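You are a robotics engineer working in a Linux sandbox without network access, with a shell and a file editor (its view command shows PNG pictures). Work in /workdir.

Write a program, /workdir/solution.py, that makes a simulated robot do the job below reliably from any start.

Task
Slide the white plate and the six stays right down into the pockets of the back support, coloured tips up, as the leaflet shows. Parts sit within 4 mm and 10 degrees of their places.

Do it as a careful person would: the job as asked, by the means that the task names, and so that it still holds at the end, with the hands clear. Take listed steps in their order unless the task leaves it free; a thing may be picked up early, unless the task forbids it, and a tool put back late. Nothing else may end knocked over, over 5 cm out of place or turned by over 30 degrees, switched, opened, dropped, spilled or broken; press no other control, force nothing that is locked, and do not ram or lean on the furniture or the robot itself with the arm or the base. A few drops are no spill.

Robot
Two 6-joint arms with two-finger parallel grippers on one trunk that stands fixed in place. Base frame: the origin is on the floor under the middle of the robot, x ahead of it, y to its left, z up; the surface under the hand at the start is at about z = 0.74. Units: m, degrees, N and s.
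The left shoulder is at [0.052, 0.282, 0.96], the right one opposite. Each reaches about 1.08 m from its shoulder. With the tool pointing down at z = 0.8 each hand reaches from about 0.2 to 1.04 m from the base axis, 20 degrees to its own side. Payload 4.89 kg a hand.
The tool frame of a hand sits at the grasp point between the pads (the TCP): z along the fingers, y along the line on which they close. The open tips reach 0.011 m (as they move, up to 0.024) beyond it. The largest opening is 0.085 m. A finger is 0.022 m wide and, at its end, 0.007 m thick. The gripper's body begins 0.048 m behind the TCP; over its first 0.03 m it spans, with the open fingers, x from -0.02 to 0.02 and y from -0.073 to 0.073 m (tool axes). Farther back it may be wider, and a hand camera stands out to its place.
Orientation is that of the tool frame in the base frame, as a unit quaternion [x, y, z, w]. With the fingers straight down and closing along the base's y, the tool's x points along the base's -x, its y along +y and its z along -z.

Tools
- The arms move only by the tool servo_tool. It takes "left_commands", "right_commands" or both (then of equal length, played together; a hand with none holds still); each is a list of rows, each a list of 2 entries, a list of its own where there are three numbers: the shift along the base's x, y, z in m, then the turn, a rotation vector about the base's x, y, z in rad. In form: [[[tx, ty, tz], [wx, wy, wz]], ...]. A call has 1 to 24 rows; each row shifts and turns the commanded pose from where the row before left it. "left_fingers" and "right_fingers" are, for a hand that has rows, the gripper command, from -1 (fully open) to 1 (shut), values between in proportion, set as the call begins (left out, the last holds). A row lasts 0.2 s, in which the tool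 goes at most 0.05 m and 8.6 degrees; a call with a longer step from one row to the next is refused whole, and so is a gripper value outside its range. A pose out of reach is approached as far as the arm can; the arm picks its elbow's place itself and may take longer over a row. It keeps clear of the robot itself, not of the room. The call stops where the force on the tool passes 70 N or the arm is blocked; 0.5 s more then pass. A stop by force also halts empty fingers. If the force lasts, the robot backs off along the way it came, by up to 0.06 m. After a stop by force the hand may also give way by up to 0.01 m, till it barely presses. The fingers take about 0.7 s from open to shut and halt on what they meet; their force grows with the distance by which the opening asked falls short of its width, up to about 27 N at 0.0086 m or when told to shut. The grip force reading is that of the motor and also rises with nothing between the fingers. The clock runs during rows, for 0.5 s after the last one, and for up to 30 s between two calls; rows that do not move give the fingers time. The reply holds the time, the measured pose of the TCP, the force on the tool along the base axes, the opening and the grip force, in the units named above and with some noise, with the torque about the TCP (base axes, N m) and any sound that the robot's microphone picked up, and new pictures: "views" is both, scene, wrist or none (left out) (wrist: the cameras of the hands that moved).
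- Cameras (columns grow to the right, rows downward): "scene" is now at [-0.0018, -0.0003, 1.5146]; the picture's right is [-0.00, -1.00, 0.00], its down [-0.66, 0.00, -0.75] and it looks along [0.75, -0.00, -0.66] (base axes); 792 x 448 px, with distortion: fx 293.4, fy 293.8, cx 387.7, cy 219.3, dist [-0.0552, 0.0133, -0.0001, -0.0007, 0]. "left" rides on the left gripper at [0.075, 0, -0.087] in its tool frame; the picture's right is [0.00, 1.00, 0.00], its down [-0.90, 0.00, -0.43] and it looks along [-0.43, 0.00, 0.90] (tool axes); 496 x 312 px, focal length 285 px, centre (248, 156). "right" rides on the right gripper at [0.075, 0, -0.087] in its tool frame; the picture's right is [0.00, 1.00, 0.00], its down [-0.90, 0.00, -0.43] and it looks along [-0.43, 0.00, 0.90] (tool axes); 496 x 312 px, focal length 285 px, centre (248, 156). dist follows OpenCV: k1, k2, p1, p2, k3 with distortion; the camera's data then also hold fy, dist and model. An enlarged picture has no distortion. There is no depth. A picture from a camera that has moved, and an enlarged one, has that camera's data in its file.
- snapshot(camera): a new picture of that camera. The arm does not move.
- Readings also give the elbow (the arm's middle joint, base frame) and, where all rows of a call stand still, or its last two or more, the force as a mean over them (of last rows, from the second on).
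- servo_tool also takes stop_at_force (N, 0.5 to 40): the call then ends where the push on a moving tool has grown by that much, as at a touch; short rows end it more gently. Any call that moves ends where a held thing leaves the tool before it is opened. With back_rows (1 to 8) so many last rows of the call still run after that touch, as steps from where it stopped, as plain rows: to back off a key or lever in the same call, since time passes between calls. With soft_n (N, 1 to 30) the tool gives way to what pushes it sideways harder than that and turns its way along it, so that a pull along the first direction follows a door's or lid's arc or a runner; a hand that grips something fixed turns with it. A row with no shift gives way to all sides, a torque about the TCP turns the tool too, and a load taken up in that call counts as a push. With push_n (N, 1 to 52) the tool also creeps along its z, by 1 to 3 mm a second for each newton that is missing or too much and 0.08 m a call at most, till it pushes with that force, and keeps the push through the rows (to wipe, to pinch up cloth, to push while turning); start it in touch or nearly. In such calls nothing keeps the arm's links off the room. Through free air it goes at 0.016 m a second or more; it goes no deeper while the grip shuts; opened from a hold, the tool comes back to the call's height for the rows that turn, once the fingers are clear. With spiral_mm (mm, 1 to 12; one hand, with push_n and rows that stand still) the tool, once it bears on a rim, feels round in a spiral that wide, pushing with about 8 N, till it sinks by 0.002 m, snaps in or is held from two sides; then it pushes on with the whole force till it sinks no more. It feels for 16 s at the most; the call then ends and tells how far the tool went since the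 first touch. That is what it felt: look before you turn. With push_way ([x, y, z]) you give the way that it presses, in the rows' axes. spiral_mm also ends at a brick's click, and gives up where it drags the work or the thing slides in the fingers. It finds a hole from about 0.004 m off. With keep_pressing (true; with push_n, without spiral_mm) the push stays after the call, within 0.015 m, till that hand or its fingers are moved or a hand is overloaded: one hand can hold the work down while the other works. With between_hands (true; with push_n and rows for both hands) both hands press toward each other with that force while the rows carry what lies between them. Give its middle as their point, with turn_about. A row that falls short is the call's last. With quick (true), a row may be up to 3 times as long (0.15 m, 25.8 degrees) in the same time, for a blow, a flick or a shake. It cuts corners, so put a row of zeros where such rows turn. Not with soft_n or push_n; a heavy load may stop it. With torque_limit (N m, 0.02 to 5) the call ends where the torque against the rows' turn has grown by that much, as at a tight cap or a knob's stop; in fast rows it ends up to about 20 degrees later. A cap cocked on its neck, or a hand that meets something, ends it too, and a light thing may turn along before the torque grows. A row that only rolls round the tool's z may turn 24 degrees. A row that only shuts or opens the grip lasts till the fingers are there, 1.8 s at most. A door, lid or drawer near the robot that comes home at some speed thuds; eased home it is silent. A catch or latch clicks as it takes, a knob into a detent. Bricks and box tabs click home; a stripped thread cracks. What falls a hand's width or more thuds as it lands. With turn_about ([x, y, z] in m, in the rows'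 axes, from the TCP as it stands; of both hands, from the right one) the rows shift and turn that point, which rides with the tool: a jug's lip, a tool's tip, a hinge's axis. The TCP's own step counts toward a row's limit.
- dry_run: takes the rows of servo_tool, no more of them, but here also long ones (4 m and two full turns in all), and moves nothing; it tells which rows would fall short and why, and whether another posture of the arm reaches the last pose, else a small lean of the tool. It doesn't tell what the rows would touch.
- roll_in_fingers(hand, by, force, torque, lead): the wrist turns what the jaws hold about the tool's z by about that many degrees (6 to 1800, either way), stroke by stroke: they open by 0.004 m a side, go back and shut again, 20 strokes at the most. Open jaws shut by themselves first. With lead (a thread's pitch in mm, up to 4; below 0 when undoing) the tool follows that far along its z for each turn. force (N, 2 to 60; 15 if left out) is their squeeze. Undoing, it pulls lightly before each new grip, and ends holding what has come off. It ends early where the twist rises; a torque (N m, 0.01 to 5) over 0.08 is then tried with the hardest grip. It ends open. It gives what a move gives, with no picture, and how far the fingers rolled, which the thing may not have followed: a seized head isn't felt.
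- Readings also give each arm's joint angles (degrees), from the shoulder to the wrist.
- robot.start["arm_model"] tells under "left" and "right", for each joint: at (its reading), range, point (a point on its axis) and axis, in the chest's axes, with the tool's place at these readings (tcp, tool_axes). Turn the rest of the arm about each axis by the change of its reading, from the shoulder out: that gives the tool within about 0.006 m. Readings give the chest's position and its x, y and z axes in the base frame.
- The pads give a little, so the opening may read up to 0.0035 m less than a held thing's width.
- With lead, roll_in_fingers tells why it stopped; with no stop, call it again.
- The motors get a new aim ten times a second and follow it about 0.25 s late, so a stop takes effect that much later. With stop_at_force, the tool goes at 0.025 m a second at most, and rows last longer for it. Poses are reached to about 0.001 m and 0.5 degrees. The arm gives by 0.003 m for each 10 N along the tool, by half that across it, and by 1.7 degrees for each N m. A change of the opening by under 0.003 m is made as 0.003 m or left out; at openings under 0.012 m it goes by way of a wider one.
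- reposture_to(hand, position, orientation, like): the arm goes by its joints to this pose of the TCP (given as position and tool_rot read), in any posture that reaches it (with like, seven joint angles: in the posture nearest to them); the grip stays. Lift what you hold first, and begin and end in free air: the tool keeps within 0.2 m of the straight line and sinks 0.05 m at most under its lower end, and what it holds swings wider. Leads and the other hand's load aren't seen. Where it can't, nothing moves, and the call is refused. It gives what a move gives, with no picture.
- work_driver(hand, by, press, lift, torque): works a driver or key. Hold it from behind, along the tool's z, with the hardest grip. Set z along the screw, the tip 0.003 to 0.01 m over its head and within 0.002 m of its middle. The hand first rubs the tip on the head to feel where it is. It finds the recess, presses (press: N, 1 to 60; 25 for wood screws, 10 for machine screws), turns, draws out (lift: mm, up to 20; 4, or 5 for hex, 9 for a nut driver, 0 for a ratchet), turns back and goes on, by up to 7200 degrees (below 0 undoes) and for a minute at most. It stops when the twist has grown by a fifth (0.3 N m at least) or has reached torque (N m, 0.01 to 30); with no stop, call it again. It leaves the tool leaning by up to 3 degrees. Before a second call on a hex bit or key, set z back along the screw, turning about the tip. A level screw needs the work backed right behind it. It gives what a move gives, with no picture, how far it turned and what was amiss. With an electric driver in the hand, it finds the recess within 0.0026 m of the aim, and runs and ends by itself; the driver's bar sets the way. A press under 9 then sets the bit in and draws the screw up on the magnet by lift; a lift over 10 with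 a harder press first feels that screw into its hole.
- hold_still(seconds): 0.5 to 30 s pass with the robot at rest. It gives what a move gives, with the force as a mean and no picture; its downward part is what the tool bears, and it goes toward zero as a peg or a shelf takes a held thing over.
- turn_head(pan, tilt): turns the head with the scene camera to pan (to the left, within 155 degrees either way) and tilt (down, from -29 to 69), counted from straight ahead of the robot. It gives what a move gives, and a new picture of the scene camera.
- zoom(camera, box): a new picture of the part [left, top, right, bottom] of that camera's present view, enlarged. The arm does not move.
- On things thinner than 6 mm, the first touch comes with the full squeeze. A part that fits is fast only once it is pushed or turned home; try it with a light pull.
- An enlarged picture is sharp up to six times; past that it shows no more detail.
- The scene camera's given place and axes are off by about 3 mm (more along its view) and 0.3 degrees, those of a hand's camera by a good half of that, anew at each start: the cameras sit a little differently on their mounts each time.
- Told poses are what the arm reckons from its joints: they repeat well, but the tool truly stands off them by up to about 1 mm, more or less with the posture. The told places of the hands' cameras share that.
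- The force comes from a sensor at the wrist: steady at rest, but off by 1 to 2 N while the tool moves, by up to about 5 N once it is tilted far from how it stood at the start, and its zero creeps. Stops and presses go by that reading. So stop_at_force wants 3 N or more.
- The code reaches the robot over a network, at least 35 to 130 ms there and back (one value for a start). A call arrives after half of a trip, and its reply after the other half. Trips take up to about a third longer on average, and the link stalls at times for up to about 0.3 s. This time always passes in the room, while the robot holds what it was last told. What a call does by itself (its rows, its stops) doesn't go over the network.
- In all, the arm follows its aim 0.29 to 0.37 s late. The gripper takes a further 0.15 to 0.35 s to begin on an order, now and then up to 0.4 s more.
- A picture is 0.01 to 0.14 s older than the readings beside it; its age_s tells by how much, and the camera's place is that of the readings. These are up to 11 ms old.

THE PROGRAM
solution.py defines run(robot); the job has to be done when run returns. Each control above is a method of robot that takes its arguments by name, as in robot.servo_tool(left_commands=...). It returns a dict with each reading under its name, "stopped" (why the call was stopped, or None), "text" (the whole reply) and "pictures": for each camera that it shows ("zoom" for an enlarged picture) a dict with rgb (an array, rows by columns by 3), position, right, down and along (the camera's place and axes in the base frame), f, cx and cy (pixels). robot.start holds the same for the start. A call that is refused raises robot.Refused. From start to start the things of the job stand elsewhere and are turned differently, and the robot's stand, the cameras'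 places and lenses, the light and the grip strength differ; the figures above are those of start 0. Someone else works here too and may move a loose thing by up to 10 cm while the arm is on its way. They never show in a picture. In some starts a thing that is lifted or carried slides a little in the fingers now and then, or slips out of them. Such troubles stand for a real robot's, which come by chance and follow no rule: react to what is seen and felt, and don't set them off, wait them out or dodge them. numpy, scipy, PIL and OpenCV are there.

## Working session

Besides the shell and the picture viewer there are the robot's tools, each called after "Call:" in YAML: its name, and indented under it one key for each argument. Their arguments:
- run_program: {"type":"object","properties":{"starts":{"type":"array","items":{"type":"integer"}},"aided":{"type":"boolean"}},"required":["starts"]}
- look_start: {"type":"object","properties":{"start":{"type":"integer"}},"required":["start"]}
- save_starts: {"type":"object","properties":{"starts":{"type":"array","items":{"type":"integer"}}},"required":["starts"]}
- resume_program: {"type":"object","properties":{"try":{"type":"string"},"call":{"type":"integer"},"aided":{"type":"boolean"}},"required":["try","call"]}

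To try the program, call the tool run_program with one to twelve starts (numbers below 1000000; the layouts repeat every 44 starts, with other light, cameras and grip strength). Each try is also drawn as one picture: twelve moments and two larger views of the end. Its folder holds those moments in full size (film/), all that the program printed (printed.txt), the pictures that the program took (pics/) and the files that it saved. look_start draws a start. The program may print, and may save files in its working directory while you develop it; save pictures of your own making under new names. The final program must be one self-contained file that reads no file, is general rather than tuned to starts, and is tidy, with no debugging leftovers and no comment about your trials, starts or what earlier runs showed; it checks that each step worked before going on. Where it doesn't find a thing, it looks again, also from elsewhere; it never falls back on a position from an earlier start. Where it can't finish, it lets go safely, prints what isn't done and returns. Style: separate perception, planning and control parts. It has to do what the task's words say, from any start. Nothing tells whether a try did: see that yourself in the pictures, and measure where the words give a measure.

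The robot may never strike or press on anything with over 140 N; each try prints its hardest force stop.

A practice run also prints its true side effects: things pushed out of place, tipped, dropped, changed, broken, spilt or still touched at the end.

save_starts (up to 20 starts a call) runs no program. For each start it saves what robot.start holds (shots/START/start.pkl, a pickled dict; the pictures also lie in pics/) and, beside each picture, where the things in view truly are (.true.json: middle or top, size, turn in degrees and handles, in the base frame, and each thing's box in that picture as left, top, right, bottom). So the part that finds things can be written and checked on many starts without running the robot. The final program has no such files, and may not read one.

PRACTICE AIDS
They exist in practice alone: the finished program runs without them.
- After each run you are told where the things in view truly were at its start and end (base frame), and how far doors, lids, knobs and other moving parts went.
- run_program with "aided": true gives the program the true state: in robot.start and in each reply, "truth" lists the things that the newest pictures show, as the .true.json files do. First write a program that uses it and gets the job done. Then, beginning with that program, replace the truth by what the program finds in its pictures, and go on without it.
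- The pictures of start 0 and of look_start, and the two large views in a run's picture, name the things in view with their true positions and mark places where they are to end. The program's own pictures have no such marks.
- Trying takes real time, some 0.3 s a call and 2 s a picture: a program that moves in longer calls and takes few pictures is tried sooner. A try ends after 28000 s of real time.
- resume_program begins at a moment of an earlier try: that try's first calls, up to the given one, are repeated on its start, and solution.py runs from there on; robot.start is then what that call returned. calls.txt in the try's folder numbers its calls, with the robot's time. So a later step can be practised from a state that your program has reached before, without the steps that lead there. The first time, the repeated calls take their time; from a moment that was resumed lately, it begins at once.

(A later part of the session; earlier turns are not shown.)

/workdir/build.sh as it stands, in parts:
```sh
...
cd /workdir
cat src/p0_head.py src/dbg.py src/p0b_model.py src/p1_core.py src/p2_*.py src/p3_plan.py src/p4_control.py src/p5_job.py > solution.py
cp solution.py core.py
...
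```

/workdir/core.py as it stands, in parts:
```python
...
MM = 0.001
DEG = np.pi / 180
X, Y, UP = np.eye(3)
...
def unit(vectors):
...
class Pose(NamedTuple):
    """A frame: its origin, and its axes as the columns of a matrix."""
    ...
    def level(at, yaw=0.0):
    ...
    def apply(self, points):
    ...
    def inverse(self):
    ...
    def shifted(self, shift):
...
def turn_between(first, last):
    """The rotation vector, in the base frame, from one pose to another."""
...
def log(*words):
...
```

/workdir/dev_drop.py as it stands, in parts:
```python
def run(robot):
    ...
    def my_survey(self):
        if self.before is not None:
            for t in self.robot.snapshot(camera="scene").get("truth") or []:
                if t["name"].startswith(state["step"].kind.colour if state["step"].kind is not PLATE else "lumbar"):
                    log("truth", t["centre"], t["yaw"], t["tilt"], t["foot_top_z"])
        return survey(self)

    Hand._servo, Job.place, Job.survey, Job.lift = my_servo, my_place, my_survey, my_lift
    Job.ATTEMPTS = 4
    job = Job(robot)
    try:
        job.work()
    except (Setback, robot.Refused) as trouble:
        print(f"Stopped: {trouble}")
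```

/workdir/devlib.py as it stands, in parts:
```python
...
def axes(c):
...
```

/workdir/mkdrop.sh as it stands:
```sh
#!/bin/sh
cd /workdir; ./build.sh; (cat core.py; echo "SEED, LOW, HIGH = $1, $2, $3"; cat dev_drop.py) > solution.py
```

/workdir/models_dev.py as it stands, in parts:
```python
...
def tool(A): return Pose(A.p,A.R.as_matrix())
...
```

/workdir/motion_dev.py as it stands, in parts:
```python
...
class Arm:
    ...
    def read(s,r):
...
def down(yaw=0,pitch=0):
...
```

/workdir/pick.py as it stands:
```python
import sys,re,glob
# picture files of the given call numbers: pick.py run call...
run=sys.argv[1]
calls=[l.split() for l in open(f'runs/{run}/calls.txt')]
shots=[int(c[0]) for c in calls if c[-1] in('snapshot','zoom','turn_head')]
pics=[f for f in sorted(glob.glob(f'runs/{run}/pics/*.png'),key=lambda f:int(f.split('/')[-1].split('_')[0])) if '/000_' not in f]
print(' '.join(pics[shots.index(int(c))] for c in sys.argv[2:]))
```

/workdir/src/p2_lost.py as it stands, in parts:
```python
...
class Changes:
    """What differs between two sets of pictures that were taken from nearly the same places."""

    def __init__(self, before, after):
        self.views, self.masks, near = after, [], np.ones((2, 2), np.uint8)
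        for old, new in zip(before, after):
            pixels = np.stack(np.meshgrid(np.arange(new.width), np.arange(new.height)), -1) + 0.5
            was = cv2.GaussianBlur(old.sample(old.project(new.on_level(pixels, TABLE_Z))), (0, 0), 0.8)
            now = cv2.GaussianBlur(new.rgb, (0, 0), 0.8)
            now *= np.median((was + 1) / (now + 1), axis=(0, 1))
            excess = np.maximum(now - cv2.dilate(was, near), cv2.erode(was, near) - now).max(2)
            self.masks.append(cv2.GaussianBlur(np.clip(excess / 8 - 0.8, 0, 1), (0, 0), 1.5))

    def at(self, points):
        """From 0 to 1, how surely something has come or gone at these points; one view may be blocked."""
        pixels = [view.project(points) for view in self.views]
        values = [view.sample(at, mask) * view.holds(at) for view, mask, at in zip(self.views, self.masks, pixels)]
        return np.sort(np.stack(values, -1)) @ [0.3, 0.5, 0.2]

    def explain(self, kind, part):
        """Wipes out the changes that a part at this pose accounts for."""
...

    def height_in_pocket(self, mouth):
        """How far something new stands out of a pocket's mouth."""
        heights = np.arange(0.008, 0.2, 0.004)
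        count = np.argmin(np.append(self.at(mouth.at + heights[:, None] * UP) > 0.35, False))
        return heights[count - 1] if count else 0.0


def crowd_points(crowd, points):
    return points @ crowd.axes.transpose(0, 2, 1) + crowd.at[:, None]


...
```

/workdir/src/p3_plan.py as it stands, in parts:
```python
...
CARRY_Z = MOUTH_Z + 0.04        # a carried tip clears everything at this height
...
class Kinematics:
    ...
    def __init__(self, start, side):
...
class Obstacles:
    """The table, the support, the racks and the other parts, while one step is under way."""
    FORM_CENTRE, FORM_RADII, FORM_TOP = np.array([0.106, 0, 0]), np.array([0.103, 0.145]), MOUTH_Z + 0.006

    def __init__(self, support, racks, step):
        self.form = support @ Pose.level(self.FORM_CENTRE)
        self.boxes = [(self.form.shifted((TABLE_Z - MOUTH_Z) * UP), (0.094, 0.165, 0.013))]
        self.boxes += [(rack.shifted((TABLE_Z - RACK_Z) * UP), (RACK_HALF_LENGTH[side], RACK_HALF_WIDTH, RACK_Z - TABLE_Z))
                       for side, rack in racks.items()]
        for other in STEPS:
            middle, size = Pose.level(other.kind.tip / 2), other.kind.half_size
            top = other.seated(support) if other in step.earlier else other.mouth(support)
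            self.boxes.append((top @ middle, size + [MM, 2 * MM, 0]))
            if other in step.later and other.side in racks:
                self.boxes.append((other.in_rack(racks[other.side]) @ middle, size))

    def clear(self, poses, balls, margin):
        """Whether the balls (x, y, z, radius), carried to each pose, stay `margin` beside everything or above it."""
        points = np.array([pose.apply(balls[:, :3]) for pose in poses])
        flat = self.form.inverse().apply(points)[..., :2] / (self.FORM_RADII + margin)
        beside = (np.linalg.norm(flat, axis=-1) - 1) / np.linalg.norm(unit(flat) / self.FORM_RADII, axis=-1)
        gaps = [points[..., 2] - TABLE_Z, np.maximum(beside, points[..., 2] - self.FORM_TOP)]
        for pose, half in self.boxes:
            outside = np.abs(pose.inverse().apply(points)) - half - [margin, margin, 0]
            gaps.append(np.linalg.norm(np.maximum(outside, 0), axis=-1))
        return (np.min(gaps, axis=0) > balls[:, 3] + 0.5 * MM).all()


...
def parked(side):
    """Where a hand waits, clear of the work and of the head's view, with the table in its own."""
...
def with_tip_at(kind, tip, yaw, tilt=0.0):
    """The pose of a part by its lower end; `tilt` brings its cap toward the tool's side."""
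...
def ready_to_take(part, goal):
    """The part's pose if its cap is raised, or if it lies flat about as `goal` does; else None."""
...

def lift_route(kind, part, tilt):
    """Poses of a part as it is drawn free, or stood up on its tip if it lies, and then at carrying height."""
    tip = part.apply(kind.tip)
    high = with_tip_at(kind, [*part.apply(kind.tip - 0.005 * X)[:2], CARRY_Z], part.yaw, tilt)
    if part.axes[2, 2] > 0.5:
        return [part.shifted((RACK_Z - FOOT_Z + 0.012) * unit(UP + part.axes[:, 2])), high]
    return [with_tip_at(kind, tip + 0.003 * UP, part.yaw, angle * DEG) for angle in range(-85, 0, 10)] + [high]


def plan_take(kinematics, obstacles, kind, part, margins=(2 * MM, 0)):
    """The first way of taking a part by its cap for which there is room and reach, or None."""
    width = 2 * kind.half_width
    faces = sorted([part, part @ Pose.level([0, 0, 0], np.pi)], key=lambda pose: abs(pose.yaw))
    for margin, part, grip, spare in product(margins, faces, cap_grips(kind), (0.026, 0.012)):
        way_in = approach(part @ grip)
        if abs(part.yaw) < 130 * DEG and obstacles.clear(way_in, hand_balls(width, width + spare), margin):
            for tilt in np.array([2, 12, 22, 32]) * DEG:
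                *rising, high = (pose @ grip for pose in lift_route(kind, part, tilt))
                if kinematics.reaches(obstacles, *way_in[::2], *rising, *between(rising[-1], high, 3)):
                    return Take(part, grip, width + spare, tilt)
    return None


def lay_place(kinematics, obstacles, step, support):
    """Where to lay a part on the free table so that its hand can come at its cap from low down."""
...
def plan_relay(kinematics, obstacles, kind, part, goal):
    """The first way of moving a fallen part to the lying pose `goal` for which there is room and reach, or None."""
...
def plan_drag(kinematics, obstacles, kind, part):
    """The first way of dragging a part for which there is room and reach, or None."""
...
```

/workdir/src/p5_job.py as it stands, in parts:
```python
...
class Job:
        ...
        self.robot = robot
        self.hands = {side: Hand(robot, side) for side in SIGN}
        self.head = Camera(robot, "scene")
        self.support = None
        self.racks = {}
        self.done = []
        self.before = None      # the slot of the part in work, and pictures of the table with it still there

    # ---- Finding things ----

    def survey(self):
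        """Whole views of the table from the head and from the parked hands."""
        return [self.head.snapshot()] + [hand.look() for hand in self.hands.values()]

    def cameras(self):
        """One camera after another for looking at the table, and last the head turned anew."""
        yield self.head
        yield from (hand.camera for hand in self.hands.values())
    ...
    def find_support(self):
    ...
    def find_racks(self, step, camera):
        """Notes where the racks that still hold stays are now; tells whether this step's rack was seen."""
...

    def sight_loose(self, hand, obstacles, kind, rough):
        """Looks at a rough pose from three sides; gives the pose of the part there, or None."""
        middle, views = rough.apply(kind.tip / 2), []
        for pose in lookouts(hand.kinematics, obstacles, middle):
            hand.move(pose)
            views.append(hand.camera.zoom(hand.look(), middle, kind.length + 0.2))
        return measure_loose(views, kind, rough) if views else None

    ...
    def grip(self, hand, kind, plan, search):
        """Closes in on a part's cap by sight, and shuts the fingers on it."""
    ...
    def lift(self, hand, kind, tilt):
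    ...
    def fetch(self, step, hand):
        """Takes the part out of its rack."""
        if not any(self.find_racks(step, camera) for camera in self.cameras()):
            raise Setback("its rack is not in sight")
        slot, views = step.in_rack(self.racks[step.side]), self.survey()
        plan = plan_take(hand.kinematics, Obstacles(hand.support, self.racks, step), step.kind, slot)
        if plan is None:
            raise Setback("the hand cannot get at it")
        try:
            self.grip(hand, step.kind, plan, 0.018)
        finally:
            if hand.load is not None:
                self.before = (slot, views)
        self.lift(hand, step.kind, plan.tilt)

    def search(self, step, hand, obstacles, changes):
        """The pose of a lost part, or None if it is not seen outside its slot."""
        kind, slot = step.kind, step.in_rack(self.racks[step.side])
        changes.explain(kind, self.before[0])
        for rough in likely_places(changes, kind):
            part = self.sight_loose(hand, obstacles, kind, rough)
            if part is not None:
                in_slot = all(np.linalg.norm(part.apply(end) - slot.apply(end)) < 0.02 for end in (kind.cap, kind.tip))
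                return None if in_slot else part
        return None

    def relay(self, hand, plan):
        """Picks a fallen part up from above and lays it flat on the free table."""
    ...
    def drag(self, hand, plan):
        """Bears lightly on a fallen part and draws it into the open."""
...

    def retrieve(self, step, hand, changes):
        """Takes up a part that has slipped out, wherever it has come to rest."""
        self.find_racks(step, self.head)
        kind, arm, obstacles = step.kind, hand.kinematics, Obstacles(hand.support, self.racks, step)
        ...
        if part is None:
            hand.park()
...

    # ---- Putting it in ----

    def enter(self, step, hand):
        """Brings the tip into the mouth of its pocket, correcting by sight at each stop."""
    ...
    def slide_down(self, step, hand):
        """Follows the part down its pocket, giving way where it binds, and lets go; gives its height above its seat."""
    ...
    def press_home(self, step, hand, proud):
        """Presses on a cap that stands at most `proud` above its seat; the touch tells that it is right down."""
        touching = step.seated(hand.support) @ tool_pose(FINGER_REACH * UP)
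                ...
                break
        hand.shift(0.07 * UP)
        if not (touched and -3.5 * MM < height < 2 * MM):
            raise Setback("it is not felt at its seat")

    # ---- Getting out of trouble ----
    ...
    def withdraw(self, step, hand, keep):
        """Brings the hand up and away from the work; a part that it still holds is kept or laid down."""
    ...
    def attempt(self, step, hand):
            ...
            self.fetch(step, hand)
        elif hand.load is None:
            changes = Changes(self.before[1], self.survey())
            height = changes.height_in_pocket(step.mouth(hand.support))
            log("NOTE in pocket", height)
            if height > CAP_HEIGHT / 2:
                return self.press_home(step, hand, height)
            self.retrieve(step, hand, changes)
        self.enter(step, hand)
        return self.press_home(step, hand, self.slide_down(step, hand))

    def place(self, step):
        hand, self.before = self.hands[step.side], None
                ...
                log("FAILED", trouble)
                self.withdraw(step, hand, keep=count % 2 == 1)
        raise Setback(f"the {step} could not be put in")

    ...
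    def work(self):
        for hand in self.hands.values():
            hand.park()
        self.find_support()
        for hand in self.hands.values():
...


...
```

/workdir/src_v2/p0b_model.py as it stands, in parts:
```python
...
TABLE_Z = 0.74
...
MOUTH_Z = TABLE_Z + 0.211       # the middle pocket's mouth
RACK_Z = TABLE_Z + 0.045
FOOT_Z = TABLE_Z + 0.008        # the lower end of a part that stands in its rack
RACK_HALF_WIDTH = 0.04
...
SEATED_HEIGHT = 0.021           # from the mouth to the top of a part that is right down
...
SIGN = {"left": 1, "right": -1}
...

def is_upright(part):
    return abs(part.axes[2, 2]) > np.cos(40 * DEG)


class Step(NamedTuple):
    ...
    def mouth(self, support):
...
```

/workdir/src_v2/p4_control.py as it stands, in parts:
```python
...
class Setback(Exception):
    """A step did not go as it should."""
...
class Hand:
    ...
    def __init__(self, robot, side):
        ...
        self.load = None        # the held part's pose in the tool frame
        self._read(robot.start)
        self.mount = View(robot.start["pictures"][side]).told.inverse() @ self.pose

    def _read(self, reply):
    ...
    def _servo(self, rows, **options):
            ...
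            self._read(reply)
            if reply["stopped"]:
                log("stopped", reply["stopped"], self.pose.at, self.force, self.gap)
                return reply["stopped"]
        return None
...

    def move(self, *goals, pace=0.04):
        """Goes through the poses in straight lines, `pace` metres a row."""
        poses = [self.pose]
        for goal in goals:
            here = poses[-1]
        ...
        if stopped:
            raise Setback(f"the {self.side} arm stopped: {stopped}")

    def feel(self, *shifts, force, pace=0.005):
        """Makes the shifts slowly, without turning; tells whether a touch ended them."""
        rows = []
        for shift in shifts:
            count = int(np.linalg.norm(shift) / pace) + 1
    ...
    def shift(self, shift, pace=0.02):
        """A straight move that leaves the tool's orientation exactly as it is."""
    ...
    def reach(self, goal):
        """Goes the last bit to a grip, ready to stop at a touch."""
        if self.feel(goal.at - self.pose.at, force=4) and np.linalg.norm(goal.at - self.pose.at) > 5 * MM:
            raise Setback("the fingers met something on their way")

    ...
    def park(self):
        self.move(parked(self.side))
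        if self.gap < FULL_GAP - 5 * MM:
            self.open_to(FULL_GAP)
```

Call:
run_program:
  starts: [4,5,10,3]
  aided: true

```text
start 4: the program ran to its end; ended at 941 s after 740 calls; force stops 0; side effects: none; picture: runs/025_start4/film.png
truly, at the start (base frame, m): lumbar plate middle [0.751, 0.298, 0.849], turned -75.0 degrees; red tipped stay middle [0.651, 0.272, 0.842], turned -75.0 degrees; red tipped stay middle [0.809, -0.292, 0.842], turned -111.0 degrees; yellow tipped stay middle [0.601, 0.258, 0.829], turned -75.0 degrees; yellow tipped stay middle [0.761, -0.273, 0.829], turned -111.0 degrees; green tipped stay middle [0.713, -0.255, 0.815], turned -111.0 degrees; green tipped stay middle [0.702, 0.285, 0.815], turned -75.0 degrees; long stay holder middle [0.679, 0.279, 0.762], turned -75.0 degrees; short stay holder middle [0.763, -0.274, 0.762], turned -111.0 degrees
truly, at the end (base frame, m): lumbar plate middle [0.71, 0.0, 0.871], turned -90.0 degrees; red tipped stay middle [0.717, 0.052, 0.868], turned 75.0 degrees; red tipped stay middle [0.717, -0.054, 0.868], turned 105.0 degrees; yellow tipped stay middle [0.731, 0.09, 0.865], turned -117.0 degrees; yellow tipped stay middle [0.731, -0.091, 0.865], turned -62.0 degrees; green tipped stay middle [0.756, -0.123, 0.863], turned -45.0 degrees; green tipped stay middle [0.757, 0.122, 0.862], turned -136.0 degrees
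The white plate: the left arm stopped: dropped on purpose
The left red stay: the left arm stopped: dropped on purpose
The right red stay: the right arm stopped: dropped on purpose
The left yellow stay: the left arm stopped: dropped on purpose
The right yellow stay: the right arm stopped: dropped on purpose
The left green stay: the left arm stopped: dropped on purpose
The left green stay: its rack is not in sight
The left green stay: its rack is not in sight
The left green stay: its rack is not in sight

start 5: the program ran to its end; ended at 874 s after 625 calls; force stops 0; side effects: none; picture: runs/025_start5/film.png
truly, at the start (base frame, m): lumbar plate middle [0.931, 0.292, 0.849], turned -58.0 degrees; red tipped stay middle [0.842, 0.238, 0.842], turned -58.0 degrees; red tipped stay middle [0.769, -0.317, 0.842], turned -81.0 degrees; yellow tipped stay middle [0.798, 0.211, 0.829], turned -58.0 degrees; yellow tipped stay middle [0.718, -0.326, 0.829], turned -81.0 degrees; green tipped stay middle [0.667, -0.334, 0.815], turned -81.0 degrees; green tipped stay middle [0.887, 0.266, 0.815], turned -58.0 degrees; short stay holder middle [0.72, -0.325, 0.762], turned -81.0 degrees
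truly, at the end (base frame, m): lumbar plate middle [0.66, -0.05, 0.871], turned -90.0 degrees; red tipped stay middle [0.667, 0.003, 0.868], turned -105.0 degrees; red tipped stay middle [0.666, -0.104, 0.868], turned -75.0 degrees; yellow tipped stay middle [0.681, 0.039, 0.865], turned -118.0 degrees; yellow tipped stay middle [0.682, -0.14, 0.865], turned 118.0 degrees; green tipped stay middle [0.706, -0.173, 0.863], turned 136.0 degrees; green tipped stay middle [0.706, 0.072, 0.863], turned 44.0 degrees
The white plate: the left arm stopped: dropped on purpose
The right red stay: the right arm stopped: dropped on purpose
The left yellow stay: the left arm stopped: dropped on purpose
The right yellow stay: the right arm stopped: dropped on purpose
The left green stay: the left arm stopped: dropped on purpose
The left green stay: the left arm stopped: stopped in row 9 (left hand): the held thing left the tool; the commanded pose is now the measured one
The right green stay: the right arm stopped: dropped on purpose

start 10: the program ran to its end; ended at 847 s after 651 calls; force stops 0; side effects: none; picture: runs/025_start10/film.png
truly, at the start (base frame, m): lumbar plate middle [0.983, 0.26, 0.849], turned -86.0 degrees; red tipped stay middle [0.88, 0.252, 0.842], turned -86.0 degrees; red tipped stay middle [0.77, -0.309, 0.842], turned -101.0 degrees; yellow tipped stay middle [0.829, 0.248, 0.829], turned -86.0 degrees; yellow tipped stay middle [0.72, -0.299, 0.829], turned -101.0 degrees; green tipped stay middle [0.669, -0.289, 0.815], turned -101.0 degrees; green tipped stay middle [0.933, 0.256, 0.815], turned -86.0 degrees
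truly, at the end (base frame, m): lumbar plate middle [0.445, -0.192, 0.743], turned 178.0 degrees; red tipped stay middle [0.717, 0.053, 0.868], turned -106.0 degrees; red tipped stay middle [0.718, -0.053, 0.868], turned -74.0 degrees; yellow tipped stay middle [0.731, 0.089, 0.865], turned 58.0 degrees; yellow tipped stay middle [0.731, -0.091, 0.865], turned -63.0 degrees; green tipped stay middle [0.756, -0.123, 0.863], turned -45.0 degrees; green tipped stay middle [0.809, 0.076, 0.911], turned -149.0 degrees
The white plate: the left arm stopped: dropped on purpose
The white plate: the left arm stopped: stopped in row 24 (left hand): the held thing left the tool; the commanded pose is now the measured one
The white plate: the left arm stopped: stopped in row 10 (left hand): the held thing left the tool; the commanded pose is now the measured one
The white plate: the fingers did not close on it
The left red stay: the left arm stopped: dropped on purpose
The left yellow stay: the left arm stopped: dropped on purpose
The right yellow stay: the right arm stopped: dropped on purpose
The left green stay: the left arm stopped: dropped on purpose
The left green stay: the hand cannot get at it
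The left green stay: the hand cannot get at it
The left green stay: the hand cannot get at it
The right green stay: the right arm stopped: dropped on purpose

start 3: the program ran to its end; ended at 784 s after 616 calls; force stops 0; side effects: none; picture: runs/025_start3/film.png
truly, at the start (base frame, m): lumbar plate middle [0.82, 0.386, 0.849], turned -98.0 degrees; red tipped stay middle [0.717, 0.4, 0.842], turned -98.0 degrees; red tipped stay middle [0.809, -0.138, 0.842], turned -106.0 degrees; yellow tipped stay middle [0.666, 0.407, 0.829], turned -98.0 degrees; yellow tipped stay middle [0.759, -0.124, 0.829], turned -106.0 degrees; green tipped stay middle [0.71, -0.109, 0.815], turned -106.0 degrees; green tipped stay middle [0.77, 0.393, 0.815], turned -98.0 degrees; long stay holder middle [0.746, 0.396, 0.762], turned -98.0 degrees
truly, at the end (base frame, m): lumbar plate middle [0.66, 0.151, 0.871], turned -90.0 degrees; red tipped stay middle [0.667, 0.203, 0.868], turned 75.0 degrees; red tipped stay middle [0.667, 0.097, 0.868], turned -73.0 degrees; yellow tipped stay middle [0.681, 0.24, 0.865], turned -118.0 degrees; yellow tipped stay middle [0.681, 0.06, 0.865], turned -62.0 degrees; green tipped stay middle [0.706, 0.027, 0.862], turned 135.0 degrees; green tipped stay middle [0.706, 0.272, 0.863], turned -136.0 degrees
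The white plate: the left arm stopped: dropped on purpose
The white plate: it is not where it was seen
The white plate: it is not where it was seen
The white plate: it is not where it was put
The left red stay: the left arm stopped: dropped on purpose
The right red stay: the right arm stopped: dropped on purpose
The right red stay: the fingers did not close on it
The left yellow stay: the left arm stopped: dropped on purpose
The right green stay: the right arm stopped: dropped on purpose
```

```bash
cd /workdir && python rs.py 025_start4 lg; python rs.py 025_start5 lg; python rs.py 025_start10 wp,lg; python rs.py 025_start3 wp,rr; grep -h "drag" runs/025*/log.txt
```

```text
# 025_start4
== lg
540 truth [0.757, 0.122, 0.862] -136.0 0 [0.795, 0.93]
545 spot 0.1511 [0.802 0.131 0.879] [0.703 0.157 -0.693] 28
554 loose [0.409 0.425 0.429] [0.75 0.121 0.932] [-0.651 -0.003 0.759] [0.553 0.683 0.477] [1 1 1]
554 spot 0.1388 [0.75 0.299 0.763] [-0.955 0.18 0.238] 22
563 loose [0.233 0.19 0.282] [0.64 0.32 0.802] [-0.941 -0.215 0.26 ] [0.332 -0.455 0.826] [0 0 0]
563 spot 0.1999 [0.49 0.12 0.802] [0.177 -0.414 -0.893] 4841
572 loose [0.122 0.106 0.203] [0.535 0.159 0.829] [-0.08 -0.912 0.403] [-0.169 0.411 0.896] [0 0 0]
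572 spot 0.2 [0.501 0.2 0.803] [0.244 -0.236 -0.941] 4224
581 loose [0.216 0.233 0.27 ] [0.502 0.225 0.856] [-0.49 -0.135 0.861] [-0.223 0.974 0.025] [0 0 0]
591 FAILED its rack is not in sight
593 truth [0.757, 0.122, 0.862] -136.0 0 [0.795, 0.93]
598 spot 0.2781 [0.896 -0.009 0.797] [-0.698 0.462 0.547] 132
607 loose [0.209 0.226 0.227] [0.907 -0.004 0.767] [0.707 0.144 -0.692] [-0.364 0.913 -0.182] [0 0 0]
607 spot 0.1661 [0.805 0.132 0.877] [0.689 0.129 -0.713] 74
616 loose [0.404 0.423 0.458] [0.75 0.121 0.931] [-0.588 0.061 0.806] [-0.62 -0.674 -0.401] [1 1 1]
616 spot 0.2249 [1.127 -0.057 0.784] [0.73 -0.395 -0.559] 123
625 loose [0.244 0.255 0.292] [1.088 -0.015 0.833] [-0.764 -0.289 0.577] [-0.208 0.956 0.205] [0 0 0]
625 spot 0.2101 [0.501 0.205 0.803] [0.315 -0.119 -0.942] 109
634 loose [0.221 0.286 0.307] [0.53 0.202 0.868] [-0.222 -0.454 0.863] [0.353 -0.862 -0.363] [0 0 0]
644 FAILED its rack is not in sight
646 truth [0.757, 0.122, 0.862] -136.0 0 [0.795, 0.93]
651 spot 0.3391 [0.898 -0.006 0.795] [-0.7 0.435 0.566] 198
660 loose [0.209 0.219 0.222] [0.894 -0.039 0.78 ] [0.688 -0.199 -0.698] [-0.344 -0.936 -0.072] [0 0 0]
660 spot 0.2176 [0.854 -0.005 0.861] [0.801 -0.069 -0.595] 127
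669 loose [0.233 0.216 0.238] [0.858 -0.011 0.809] [0.653 -0.32 -0.687] [-0.416 -0.909 0.027] [0 0 0]
669 spot 0.2044 [0.801 0.132 0.884] [0.715 0.102 -0.692] 119
678 loose [0.396 0.43 0.453] [0.75 0.121 0.932] [-0.594 0.062 0.802] [-0.607 -0.69 -0.396] [1 1 1]
678 spot 0.3589 [1.139 -0.044 0.778] [0.84 -0.088 -0.536] 40
687 loose [0.255 0.256 0.27 ] [1.084 -0.03 0.842] [-0.708 -0.393 0.587] [-0.33 0.919 0.218] [0 0 0]
697 FAILED its rack is not in sight
698 FAILED STEP the left green stay could not be put in
# 025_start5
== lg
430 truth [0.591, 0.209, 0.743] -112.0 89 [0.738, 0.748]
435 spot 0.7496 [0.588 0.209 0.747] [0.912 -0.411 -0.003] 150
444 loose [0.46 0.679 0.68 ] [0.527 0.236 0.745] [-0.923 0.386 0.006] [-0.363 -0.873 0.325] [1 1 1]
444 NOTE relay [-18.83 6.47 -10. ] [-0.005 0.002 -1. ] 0.018 0.038 0.03
448 gap 18.1 [-0.5 0.1 -0.5]
450   at [0.499 0.166 0.795] [0.2 -1. -0.6] 0.0
450 FAILED the left arm stopped: stopped in row 9 (left hand): the held thing left the tool; the commanded pos
455 truth [0.537, 0.133, 0.743] -153.0 89 [0.738, 0.748]
460 spot 0.8323 [0.532 0.133 0.747] [-0.424 0.905 0.001] 389
469 loose [0.703 0.492 0.704] [0.504 0.194 0.745] [-0.454 0.891 -0. ] [-0.807 -0.411 0.424] [1 1 1]
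469 NOTE relay [-18.04 8.44 -10. ] [0. -0. -1.] 0.018 0.038 0.03
474 gap 18.1 [-0.3 0.6 0.2]
489 loose [0.74 0.529 0.737] [0.482 0.14 0.744] [0.349 0.937 -0.001] [-0.887 0.33 0.324] [1 1 1]
489 NOTE take [0.482 0.14 0.744] [-16.78 0. -0.63] 0.044 2.0
500 gap 18.1 [4.5 0.4 -3.4]
519 RIM [-2.19 -0.26 0. ]
# 025_start10
== wp
35 truth [0.642, 0.164, 0.75] -85.0 93 [0.74, 0.759]
40 spot 0.9591 [0.64 0.166 0.749] [-0.995 -0.096 -0.002] 2574
49 loose [0.666 0.655 0.665] [0.544 0.155 0.744] [-0.995 -0.08 -0.051] [-0.084 0.993 0.077] [1 1 1]
49 NOTE relay [17.64 1.37 -10. ] [0.05 0.004 -0.999] 0.05 0.07 0.28
53 gap 49.9 [0.4 0.2 0. ]
70 loose [0.649 0.58 0.649] [0.539 0.142 0.744] [0.338 0.941 -0.002] [-0.937 0.337 0.093] [1 1 1]
70 NOTE take [0.539 0.142 0.744] [-15.47 0. -3.57] 0.076 2.0
81 gap 49.9 [-1. -0.1 -0.1]
82   at [0.499 0.034 0.924] [-0.1 0.1 0.2] 0.0389
82 FAILED the left arm stopped: stopped in row 24 (left hand): the held thing left the tool; the commanded pos
87 truth [0.492, 0.014, 0.743] 159.0 89 [0.738, 0.748]
92 spot 0.9145 [0.488 0.015 0.755] [0.321 0.947 -0.002] 2471
101 loose [0.635 0.548 0.622] [0.531 0.108 0.744] [0.361 0.933 -0.001] [0.93 -0.36 -0.07] [1 1 1]
101 NOTE take [0.531 0.108 0.744] [-15.47 0. -3.57] 0.076 2.0
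112 gap 49.9 [-1.1 -1.2 0.4]
115   at [0.447 -0.099 1.188] [-0.1 0.1 -0.8] 0.0012
115 FAILED the left arm stopped: stopped in row 10 (left hand): the held thing left the tool; the commanded po
118 truth [0.446, -0.19, 0.743] 176.0 89 [0.738, 0.748]
123 spot 0.748 [0.44 -0.19 0.76] [-0.146 -0.989 -0.001] 1325
132 loose [0.583 0.539 0.607] [0.441 -0.293 0.747] [-0.064 -0.998 0.008] [0.991 -0.065 -0.116] [1 1 1]
132 NOTE relay [-14.6 -1.7 -10. ] [-0.001 -0.008 -1. ] 0.05 0.07 0.03
138 gap 19.9 [-0.1 0.2 17.3]
138 FAILED the fingers did not close on it
142 FAILED STEP the white plate could not be put in
== lg
480 SLID [0.02 0.93 -2.14] [-0.35 0.051 -0.163]
486 truth [0.809, 0.076, 0.911] -149.0 89 [0.906, 0.916]
491 spot 0.6473 [0.926 0.088 0.816] [-0.763 0.364 0.534] 868
500 loose [0.219 0.205 0.246] [0.882 0.131 0.888] [0.267 -0.569 0.778] [0.954 0.273 -0.127] [0 0 0]
500 spot 0.4798 [1.013 0.044 0.784] [-0.755 0.311 0.577] 104
509 loose [0.211 0.189 0.187] [0.951 0.052 0.848] [-0.6 0.216 0.77 ] [0.094 -0.937 0.336] [0 0 0]
509 spot 0.329 [0.873 0.148 0.835] [0.675 0.487 -0.554] 125
518 loose [0.25 0.224 0.239] [0.889 0.181 0.811] [0.621 0.296 -0.726] [0.604 0.41 0.684] [0 0 0]
518 spot 0.1867 [0.816 0.036 0.901] [0.801 0.04 -0.598] 66
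527 loose [0.402 0.369 0.621] [0.844 0.017 0.916] [0.491 -0.87 0.048] [0.851 0.467 -0.238] [1 1 1]
527 FAILED the hand cannot get at it
529 truth [0.809, 0.076, 0.911] -149.0 89 [0.906, 0.916]
534 spot 0.615 [0.877 0.076 0.857] [0.62 0.489 -0.614] 820
543 loose [0.272 0.375 0.697] [0.846 0.018 0.914] [0.513 -0.858 0.018] [0.829 0.49 -0.268] [1 1 1]
543 FAILED the hand cannot get at it
545 truth [0.809, 0.076, 0.911] -149.0 89 [0.906, 0.916]
550 spot 0.5951 [0.921 0.115 0.811] [0.644 0.444 -0.623] 1252
559 loose [0.173 0.166 0.285] [0.895 0.109 0.773] [0.647 -0.155 -0.746] [0.757 0.248 0.605] [0 0 0]
559 spot 0.4694 [0.781 0.038 0.94 ] [0.68 0.319 -0.66 ] 264
568 loose [0.421 0.301 0.631] [0.845 0.018 0.915] [0.502 -0.864 0.04 ] [0.846 0.48 -0.232] [1 1 1]
568 FAILED the hand cannot get at it
569 FAILED STEP the left green stay could not be put in
# 025_start3
== wp
48 spot 0.1841 [0.704 0.149 0.913] [-0.741 -0.096 0.665] 106
57 loose [0.381 0.339 0.466] [0.659 0.157 0.974] [-0.066 0.468 0.881] [0.004 -0.883 0.47 ] [1 1 1]
57 spot 0.0571 [0.725 0.139 0.908] [-0.758 -0.149 0.635] 23
68 FAILED it is not where it was seen
77 spot 0.1928 [0.706 0.148 0.911] [0.731 0.106 -0.674] 139
86 loose [0.315 0.385 0.466] [0.659 0.156 0.978] [-0.044 0.295 0.955] [0.008 -0.955 0.296] [1 1 1]
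86 spot 0.2073 [1.056 -0.296 0.803] [0.629 -0.575 -0.524] 23
86 spot 0.0827 [0.718 0.119 0.849] [-0.509 0.323 0.798] 20
97 FAILED it is not where it was seen
106 spot 0.3541 [0.372 -0.024 0.764] [-0.14 0.99 -0.007] 387
115 loose [0.376 0.426 0.424] [0.349 -0.135 0.77 ] [0.004 -1. 0.021] [-0.066 0.02 0.998] [1 1 1]
115 spot 0.2711 [0.388 -0.032 0.779] [0.129 -0.98 0.152] 94
124 loose [0.306 0.366 0.396] [0.353 0.092 0.765] [0.017 1. 0.004] [0.031 0.003 -1. ] [1 1 1]
124 spot 0.1562 [0.691 0.115 0.906] [0.526 -0.411 -0.745] 84
133 loose [0.256 0.316 0.475] [0.658 0.152 0.977] [-0.058 0.284 0.957] [-0.046 -0.958 0.282] [1 1 1]
133 NOTE drag [0.658 0.149 0.996] [0.423 0. -0.906] [-0.07 0. 0. ]
148 loose [0.22 0.335 0.314] [0.635 0.087 0.818] [0.258 -0.374 -0.891] [-0.191 0.884 -0.427] [1 1 0]
148 FAILED it is not where it was put
149 FAILED STEP the white plate could not be put in
== rr
267 truth [0.654, 0.09, 0.834] -74.0 3 [0.74, 0.928]
272 spot 0.9419 [0.662 0.085 0.832] [0.003 0.031 -1. ] 627
281 loose [0.498 0.745 0.744] [0.663 0.091 0.928] [0.049 0.018 0.999] [0.254 -0.967 0.005] [1 1 1]
281 NOTE take [0.663 0.091 0.928] [-18.28 0. -0.63] 0.044 2.0
292 gap 23.2 [-0.1 6.7 -0.6]
292 FAILED the fingers did not close on it
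297 truth [0.654, 0.09, 0.834] -74.0 3 [0.74, 0.928]
302 spot 0.942 [0.662 0.086 0.832] [0.049 0.013 -0.999] 675
311 loose [0.506 0.748 0.748] [0.663 0.091 0.928] [0.05 0.019 0.999] [-0.259 0.966 -0.005] [1 1 1]
311 NOTE take [0.663 0.091 0.928] [-18.28 0. -0.63] 0.044 2.0
322 gap 18.0 [-2. 2.3 -0.1]
133 NOTE drag [0.658 0.149 0.996] [ 0.423  0.    -0.906] [-0.07  0.    0.  ]
```

```bash
cd /workdir && python tile.py v/a.png 3 430 1.0 $(python pick.py 025_start10 126 129 132 140 141 543) ; sed -n 133,142p runs/025_start10/calls.txt; sed -n '/^13[2-9] /p' runs/025_start10/log.txt | cut -c1-200
```

```text
133 183.2 s servo_tool
134 184.1 s servo_tool
135 189.6 s servo_tool
136 195.1 s servo_tool
137 198.2 s servo_tool
138 200.9 s servo_tool
139 203.4 s servo_tool
140 207.2 s servo_tool
141 211.7 s servo_tool
142 214.4 s servo_tool
132 loose [0.583 0.539 0.607] [ 0.441 -0.293  0.747] [-0.064 -0.998  0.008] [ 0.991 -0.065 -0.116] [1 1 1]
132 NOTE relay [-14.6  -1.7 -10. ] [-0.001 -0.008 -1.   ] 0.05 0.07 0.03
134 TEXT left hand out of reach, approached as far as the arm can: row 1 (row 1: the arm would meet the other arm; short by 0.002 m and 7.0 degrees)
138 gap 19.9 [-0.1  0.2 17.3]
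138 FAILED the fingers did not close on itTraceback (most recent call last):
  File "/workdir/pick.py", line 7, in <module>
    print(' '.join(pics[shots.index(int(c))] for c in sys.argv[2:]))
          ~~~~~~~~^^^^^^^^^^^^^^^^^^^^^^^^^^^^^^^^^^^^^^^^^^^^^^^^^
  File "/workdir/pick.py", line 7, in <genexpr>
    print(' '.join(pics[shots.index(int(c))] for c in sys.argv[2:]))
                        ~~~~~~~~~~~^^^^^^^^
ValueError: 140 is not in list
Traceback (most recent call last):
  File "/workdir/tile.py", line 10, in <module>
    H=max(i.shape[0] for i in ims);W=max(i.shape[1] for i in ims)
ValueError: max() iterable argument is empty
```

```bash
cd /workdir && python tile.py v/a.png 2 560 0.8 $(python pick.py 025_start10 537 543 129 132)
```

```text
(no output)
```

View /workdir/v/a.png

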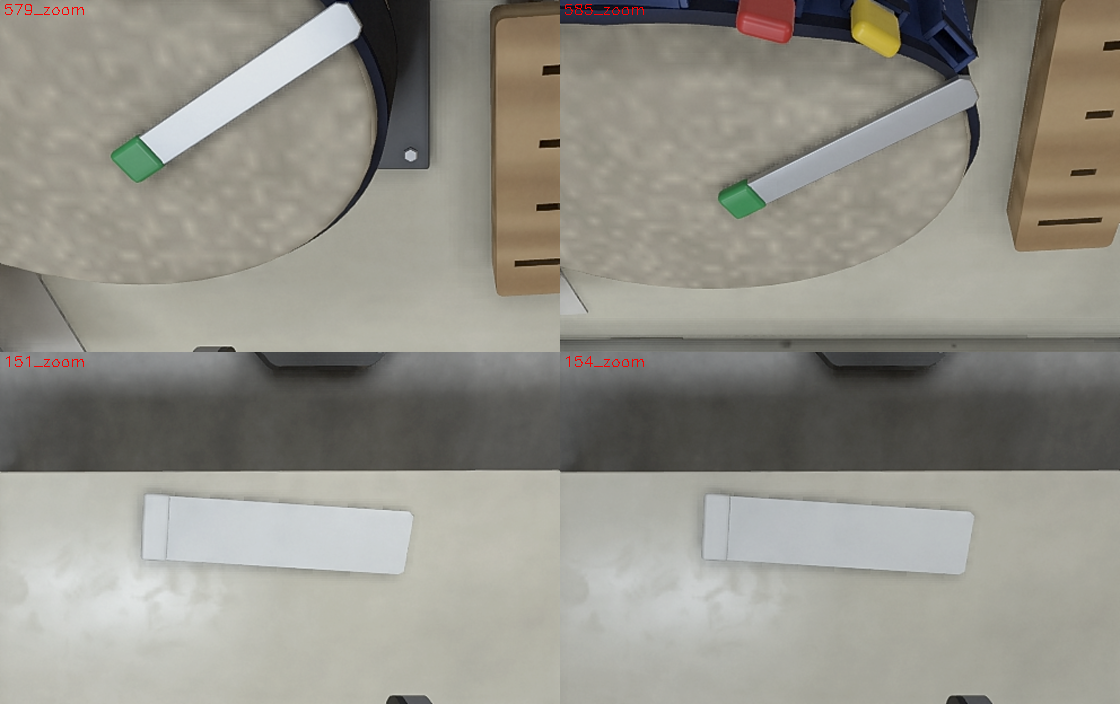

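```bash
cd /workdir && python - <<'EOF'
def edit(p,*pairs):
    s=open(p).read()
    for a,b in pairs:
        assert s.count(a)==1,(p,a,s.count(a))
        s=s.replace(a,b)
    open(p,'w').write(s)
def cut(p,a,b,new=''):
    s=open(p).read(); i=s.index(a); j=s.index(b,i) if b else len(s); open(p,'w').write(s[:i]+new+s[j:])

edit('src/p0b_model.py',
('RACK_Z = TABLE_Z + 0.045\n','''FORM_Z = TABLE_Z + 0.168        # the flat top of the oval form that wears the belt
FORM_CENTRE = np.array([0.106, 0, 0])
FORM_RADII = np.array([0.103, 0.145])
RACK_Z = TABLE_Z + 0.045
'''),
('''def is_upright(part):''','''def distance_to_form(support, points, margin=0.0):
    """About how far the points are above the form, or more than `margin` beside it; below 0 inside."""
    flat = (support.inverse().apply(points) - FORM_CENTRE)[..., :2] / (FORM_RADII + margin)
    beside = (np.linalg.norm(flat, axis=-1) - 1) / np.linalg.norm(unit(flat + 1e-9) / FORM_RADII, axis=-1)
    return np.maximum(beside, points[..., 2] - FORM_Z)


def is_upright(part):'''))

edit('src/p3_plan.py',
('''    FORM_CENTRE, FORM_RADII, FORM_TOP = np.array([0.106, 0, 0]), np.array([0.103, 0.145]), MOUTH_Z + 0.006
''',''),
('''        self.form = support @ Pose.level(self.FORM_CENTRE)
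        self.boxes = [(self.form.shifted((TABLE_Z - MOUTH_Z) * UP), (0.094, 0.165, 0.013))]''',
'''        self.support = support
        self.boxes = [(support @ Pose.level(FORM_CENTRE + (TABLE_Z - MOUTH_Z) * UP), (0.094, 0.165, 0.013))]'''),
('size + [MM, 2 * MM, 0]))','size + [MM, 2 * MM, 0]))\n            self.boxes.append((other.mouth(support) @ middle.shifted(4 * MM * X), size + [0, 0.01, 0]))'),
('''        flat = self.form.inverse().apply(points)[..., :2] / (self.FORM_RADII + margin)
        beside = (np.linalg.norm(flat, axis=-1) - 1) / np.linalg.norm(unit(flat) / self.FORM_RADII, axis=-1)
        gaps = [points[..., 2] - TABLE_Z, np.maximum(beside, points[..., 2] - self.FORM_TOP)]
''','''        gaps = [points[..., 2] - TABLE_Z, distance_to_form(self.support, points, margin)]
'''))
cut('src/p3_plan.py','def lift_route(','def plan_take(','''def lift_route(kind, part, tilt):
    """Poses of a part as it is drawn free, and last upright at carrying height.

    A lying part is raised by its cap while its tip trails just above the table."""
    if part.axes[2, 2] > 0.5:
        rising = [part.shifted((RACK_Z - FOOT_Z + 0.012) * unit(UP + part.axes[:, 2]))]
        foot = part.apply(kind.tip - 0.005 * X)
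    else:
        tip, foot = part.apply(kind.tip), part.at
        slanted = [with_tip_at(kind, tip + 0.003 * UP, part.yaw, angle * DEG) for angle in range(-85, 0, 10)]
        rising = [pose.shifted((foot - pose.at) * [1, 1, 0]) for pose in slanted]
    return [*rising, with_tip_at(kind, [*foot[:2], CARRY_Z], part.yaw, tilt)]


''')

cut('src/p2_lost.py','\n    def height_in_pocket','\n\ndef crowd_points')
edit('src/p2_lost.py',
('''    def __init__(self, before, after):
        self.views, self.masks, near = after, [], np.ones((2, 2), np.uint8)''','''    def __init__(self, before, after, support):
        self.views, self.masks, self.support = after, [], support
        near = np.ones((2, 2), np.uint8)'''),
('''        return np.sort(np.stack(values, -1)) @ [0.3, 0.5, 0.2]''','''        return np.sort(np.stack(values, -1)) @ [0.3, 0.5, 0.2] * (distance_to_form(self.support, points) > -6 * MM)'''))

edit('src/p4_control.py',
('''        self._read(robot.start)
''','''        self.unreached = None   # the pose that the arm still aims at, if it fell short of it
        self._read(robot.start)
'''),
('''            if reply["stopped"]:
''','''            if reply["stopped"]:
                self.unreached = None
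'''),
('''        poses = [self.pose]
''','''        poses = [self.unreached or self.pose]
'''),
('''            raise Setback(f"the {self.side} arm stopped: {stopped}")
''','''            raise Setback(f"the {self.side} arm stopped: {stopped}")
        self.unreached = None if self.is_at(goals[-1]) else goals[-1]
        if self.unreached: log("NOTE unreached", goals[-1].at, self.pose.at, turn_between(self.pose, goals[-1]) / DEG)
'''),
('''    def move(self, *goals''','''    def is_at(self, goal):
        return np.linalg.norm(goal.at - self.pose.at) < 6 * MM and np.linalg.norm(turn_between(self.pose, goal)) < 2.5 * DEG

    def move(self, *goals'''),
('''        if self.feel(goal.at - self.pose.at, force=4) and np.linalg.norm(goal.at - self.pose.at) > 5 * MM:
            raise Setback("the fingers met something on their way")''','''        if self.unreached:
            raise Setback("it is out of the arm's reach")
        if self.feel(goal.at - self.pose.at, force=4) and np.linalg.norm(goal.at - self.pose.at) > 5 * MM:
            raise Setback("the fingers met something on their way")'''),
('''        self.move(parked(self.side))
''','''        if not self.is_at(parked(self.side)):
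            self.move(parked(self.side))
'''))

p='src/p5_job.py'
edit(p,
('''    # ---- Finding things ----
''','''    def park(self, but=None):
        for hand in self.hands.values():
            if hand is not but:
                hand.park()

    def hand_for(self, step, part):
        """The step's own hand, or the other one for a part far over on that side; the idle hand is parked."""
        far = SIGN[step.side] * part.apply(step.kind.tip / 2)[1] < -0.17
        hand = next(hand for hand in self.hands.values() if (hand.side != step.side) == far)
        self.park(but=hand)
        return hand

    # ---- Finding things ----
'''),
('''    def sight_loose(self, hand, obstacles, kind, rough):''','''    def sight_loose(self, step, obstacles, rough):'''),
('''        middle, views = rough.apply(kind.tip / 2), []
''','''        kind, hand = step.kind, self.hand_for(step, rough)
        middle, views = rough.apply(kind.tip / 2), []
'''),
('''        """Takes the part out of its rack."""
''','''        """Takes the part out of its rack."""
        self.park()
'''),
('    def search(self, step, hand, obstacles, changes):','    def search(self, step, obstacles):'),
('''        changes.explain(kind, self.before[0])
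''','''        changes = Changes(self.before[1], self.survey(), self.support)
        changes.explain(kind, self.before[0])
'''),
('part = self.sight_loose(hand, obstacles, kind, rough)','part = self.sight_loose(step, obstacles, rough)'),
('''        for hand in self.hands.values():
            hand.park()
        self.find_support()''','''        self.park()
        self.find_support()'''),
('''                self.withdraw(step, hand, keep=count % 2 == 1)''','''                for each in self.hands.values():
                    self.withdraw(step, each, keep=count % 2 == 1)'''),
)
cut(p,'    def retrieve(self','    # ---- Putting it in','''    def retrieve(self, step, hand):
        """Takes up a part that has slipped out, wherever it has come to rest."""
        self.park()
        self.find_racks(step, self.head)
        kind, obstacles = step.kind, Obstacles(hand.support, self.racks, step)
        part = self.search(step, obstacles)
        if part is None:
            return self.fetch(step, hand)
        goal = lay_place(hand.kinematics, obstacles, step, hand.support)
        for _ in range(4):
            ready = ready_to_take(part, goal)
            if plan := ready and plan_take(hand.kinematics, obstacles, kind, ready):
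                log("NOTE take", plan.part.at, plan.grip.at / MM, plan.opening, plan.tilt / DEG)
                self.park(but=hand)
                self.grip(hand, kind, plan, 0.006)
                return self.lift(hand, kind, plan.tilt)
            helper = self.hand_for(step, part)
            if plan := plan_relay(helper.kinematics, obstacles, kind, part, goal):
                log("NOTE relay", helper.side, part.inverse().apply(plan.tool.at) / MM, plan.tool.axes[:, 2], plan.width, plan.opening, plan.route[0].at[2] - plan.tool.at[2])
                self.relay(helper, plan)
                part = self.sight_loose(step, obstacles, goal)
            elif plan := plan_drag(helper.kinematics, obstacles, kind, part):
                log("NOTE drag", plan.tool.at, plan.tool.axes[:, 2], plan.shift)
                self.drag(helper, plan)
                part = self.sight_loose(step, obstacles, part.shifted(plan.shift))
            if plan is None or part is None:
                break
        raise Setback("the hand cannot get at it" if plan is None else "it is not where it was put")

''')
edit(p,
('''        """Presses on a cap that stands at most `proud` above its seat; the touch tells that it is right down."""''',
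'''        """Presses on a cap that stands at most `proud` above its seat; tells whether it is then felt right down."""'''),
('''        hand.shift(0.07 * UP)
        if not (touched and -3.5 * MM < height < 2 * MM):
            raise Setback("it is not felt at its seat")
''','''        hand.shift(0.07 * UP)
        return touched and -3.5 * MM < height < 2 * MM
'''))
cut(p,'        elif hand.load is None:','    def place(self','''        elif hand.load is None:
            if self.press_home(step, hand, step.kind.length - SEATED_HEIGHT):     # it may have slid into its pocket
                return
            self.retrieve(step, hand)
        self.enter(step, hand)
        if not self.press_home(step, hand, self.slide_down(step, hand)):
            raise Setback("it is not felt at its seat")

''')
EOF
./build.sh; OMP_NUM_THREADS=1 python t_relay.py | cut -c1-200; sed -n '/def attempt/,/def check/p' src/p5_job.py
```

```text
take 1.0 goal ok 1.0 relay 0.9642857142857143 time 0.44672862206186564 16.22709560394287
Counter({(np.float64(0.175), np.float64(0.14)): 112, (np.float64(0.175), np.float64(-0.14)): 102, (np.float64(0.22), np.float64(0.14)): 20, (np.float64(0.175), np.float64(0.21)): 12, (np.float64(0.175
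3 right red stay [ 0.233 -0.182] [ 0.045 -0.177] False
4 right red stay [-0.024  0.157] [-0.013 -0.031] True
6 right red stay [-0.027 -0.193] [ 0.15  -0.254] True
6 left green stay [-0.029 -0.067] [-0.011  0.066] True
7 white plate [-0.034 -0.082] [-0.03  0.12] True
8 left red stay [0.261 0.2  ] [0.074 0.191] False
8 right red stay [-0.025  0.141] [-0.035 -0.047] True
11 white plate [0.36  0.222] [0.158 0.207] True
15 left green stay [0.244 0.246] [0.114 0.207] True
19 right yellow stay [-0.033  0.019] [-0.028 -0.143] True
    def attempt(self, step, hand):
        """Goes on with a step from however things stand."""
        if self.before is None:
            self.fetch(step, hand)
        elif hand.load is None:
            if self.press_home(step, hand, step.kind.length - SEATED_HEIGHT):     # it may have slid into its pocket
                return
            self.retrieve(step, hand)
        self.enter(step, hand)
        if not self.press_home(step, hand, self.slide_down(step, hand)):
            raise Setback("it is not felt at its seat")

    def place(self, step):
        hand, self.before = self.hands[step.side], None
        for count in range(1, self.ATTEMPTS + 1):
            try:
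                self.attempt(step, hand)
                self.done.append(step)
                return hand.park()
            except (Setback, self.robot.Refused) as trouble:
                print(f"The {step}: {trouble}")
                log("FAILED", trouble)
                for each in self.hands.values():
                    self.withdraw(step, each, keep=count % 2 == 1)
        raise Setback(f"the {step} could not be put in")

    def check(self):
```

```bash
cd /workdir && cat > ed.py <<'EOF'
def edit(p,*pairs):
    p='/workdir/src/'+p
    s=open(p).read()
    for a,b in pairs:
        assert s.count(a)==1,(p,a,s.count(a))
        s=s.replace(a,b)
    open(p,'w').write(s)
def cut(p,a,b,new=''):
    p='/workdir/src/'+p
    s=open(p).read(); i=s.index(a); j=s.index(b,i) if b else len(s); open(p,'w').write(s[:i]+new+s[j:])
EOF
python - <<'EOF'
from ed import *
edit('p4_control.py',
('''        if self.unreached:
            raise Setback("it is out of the arm's reach")
''',''),
('''        rows = []
        for shift in shifts:''','''        if self.unreached:
            raise Setback(f"the {self.side} arm does not get there")
        rows = []
        for shift in shifts:'''))
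EOF
sed -i 's/Job.ATTEMPTS = 4/Job.ATTEMPTS = 6/' dev_drop.py
./mkdrop.sh 3 6 36 && python -c "import solution"
```

```text
(no output)
```

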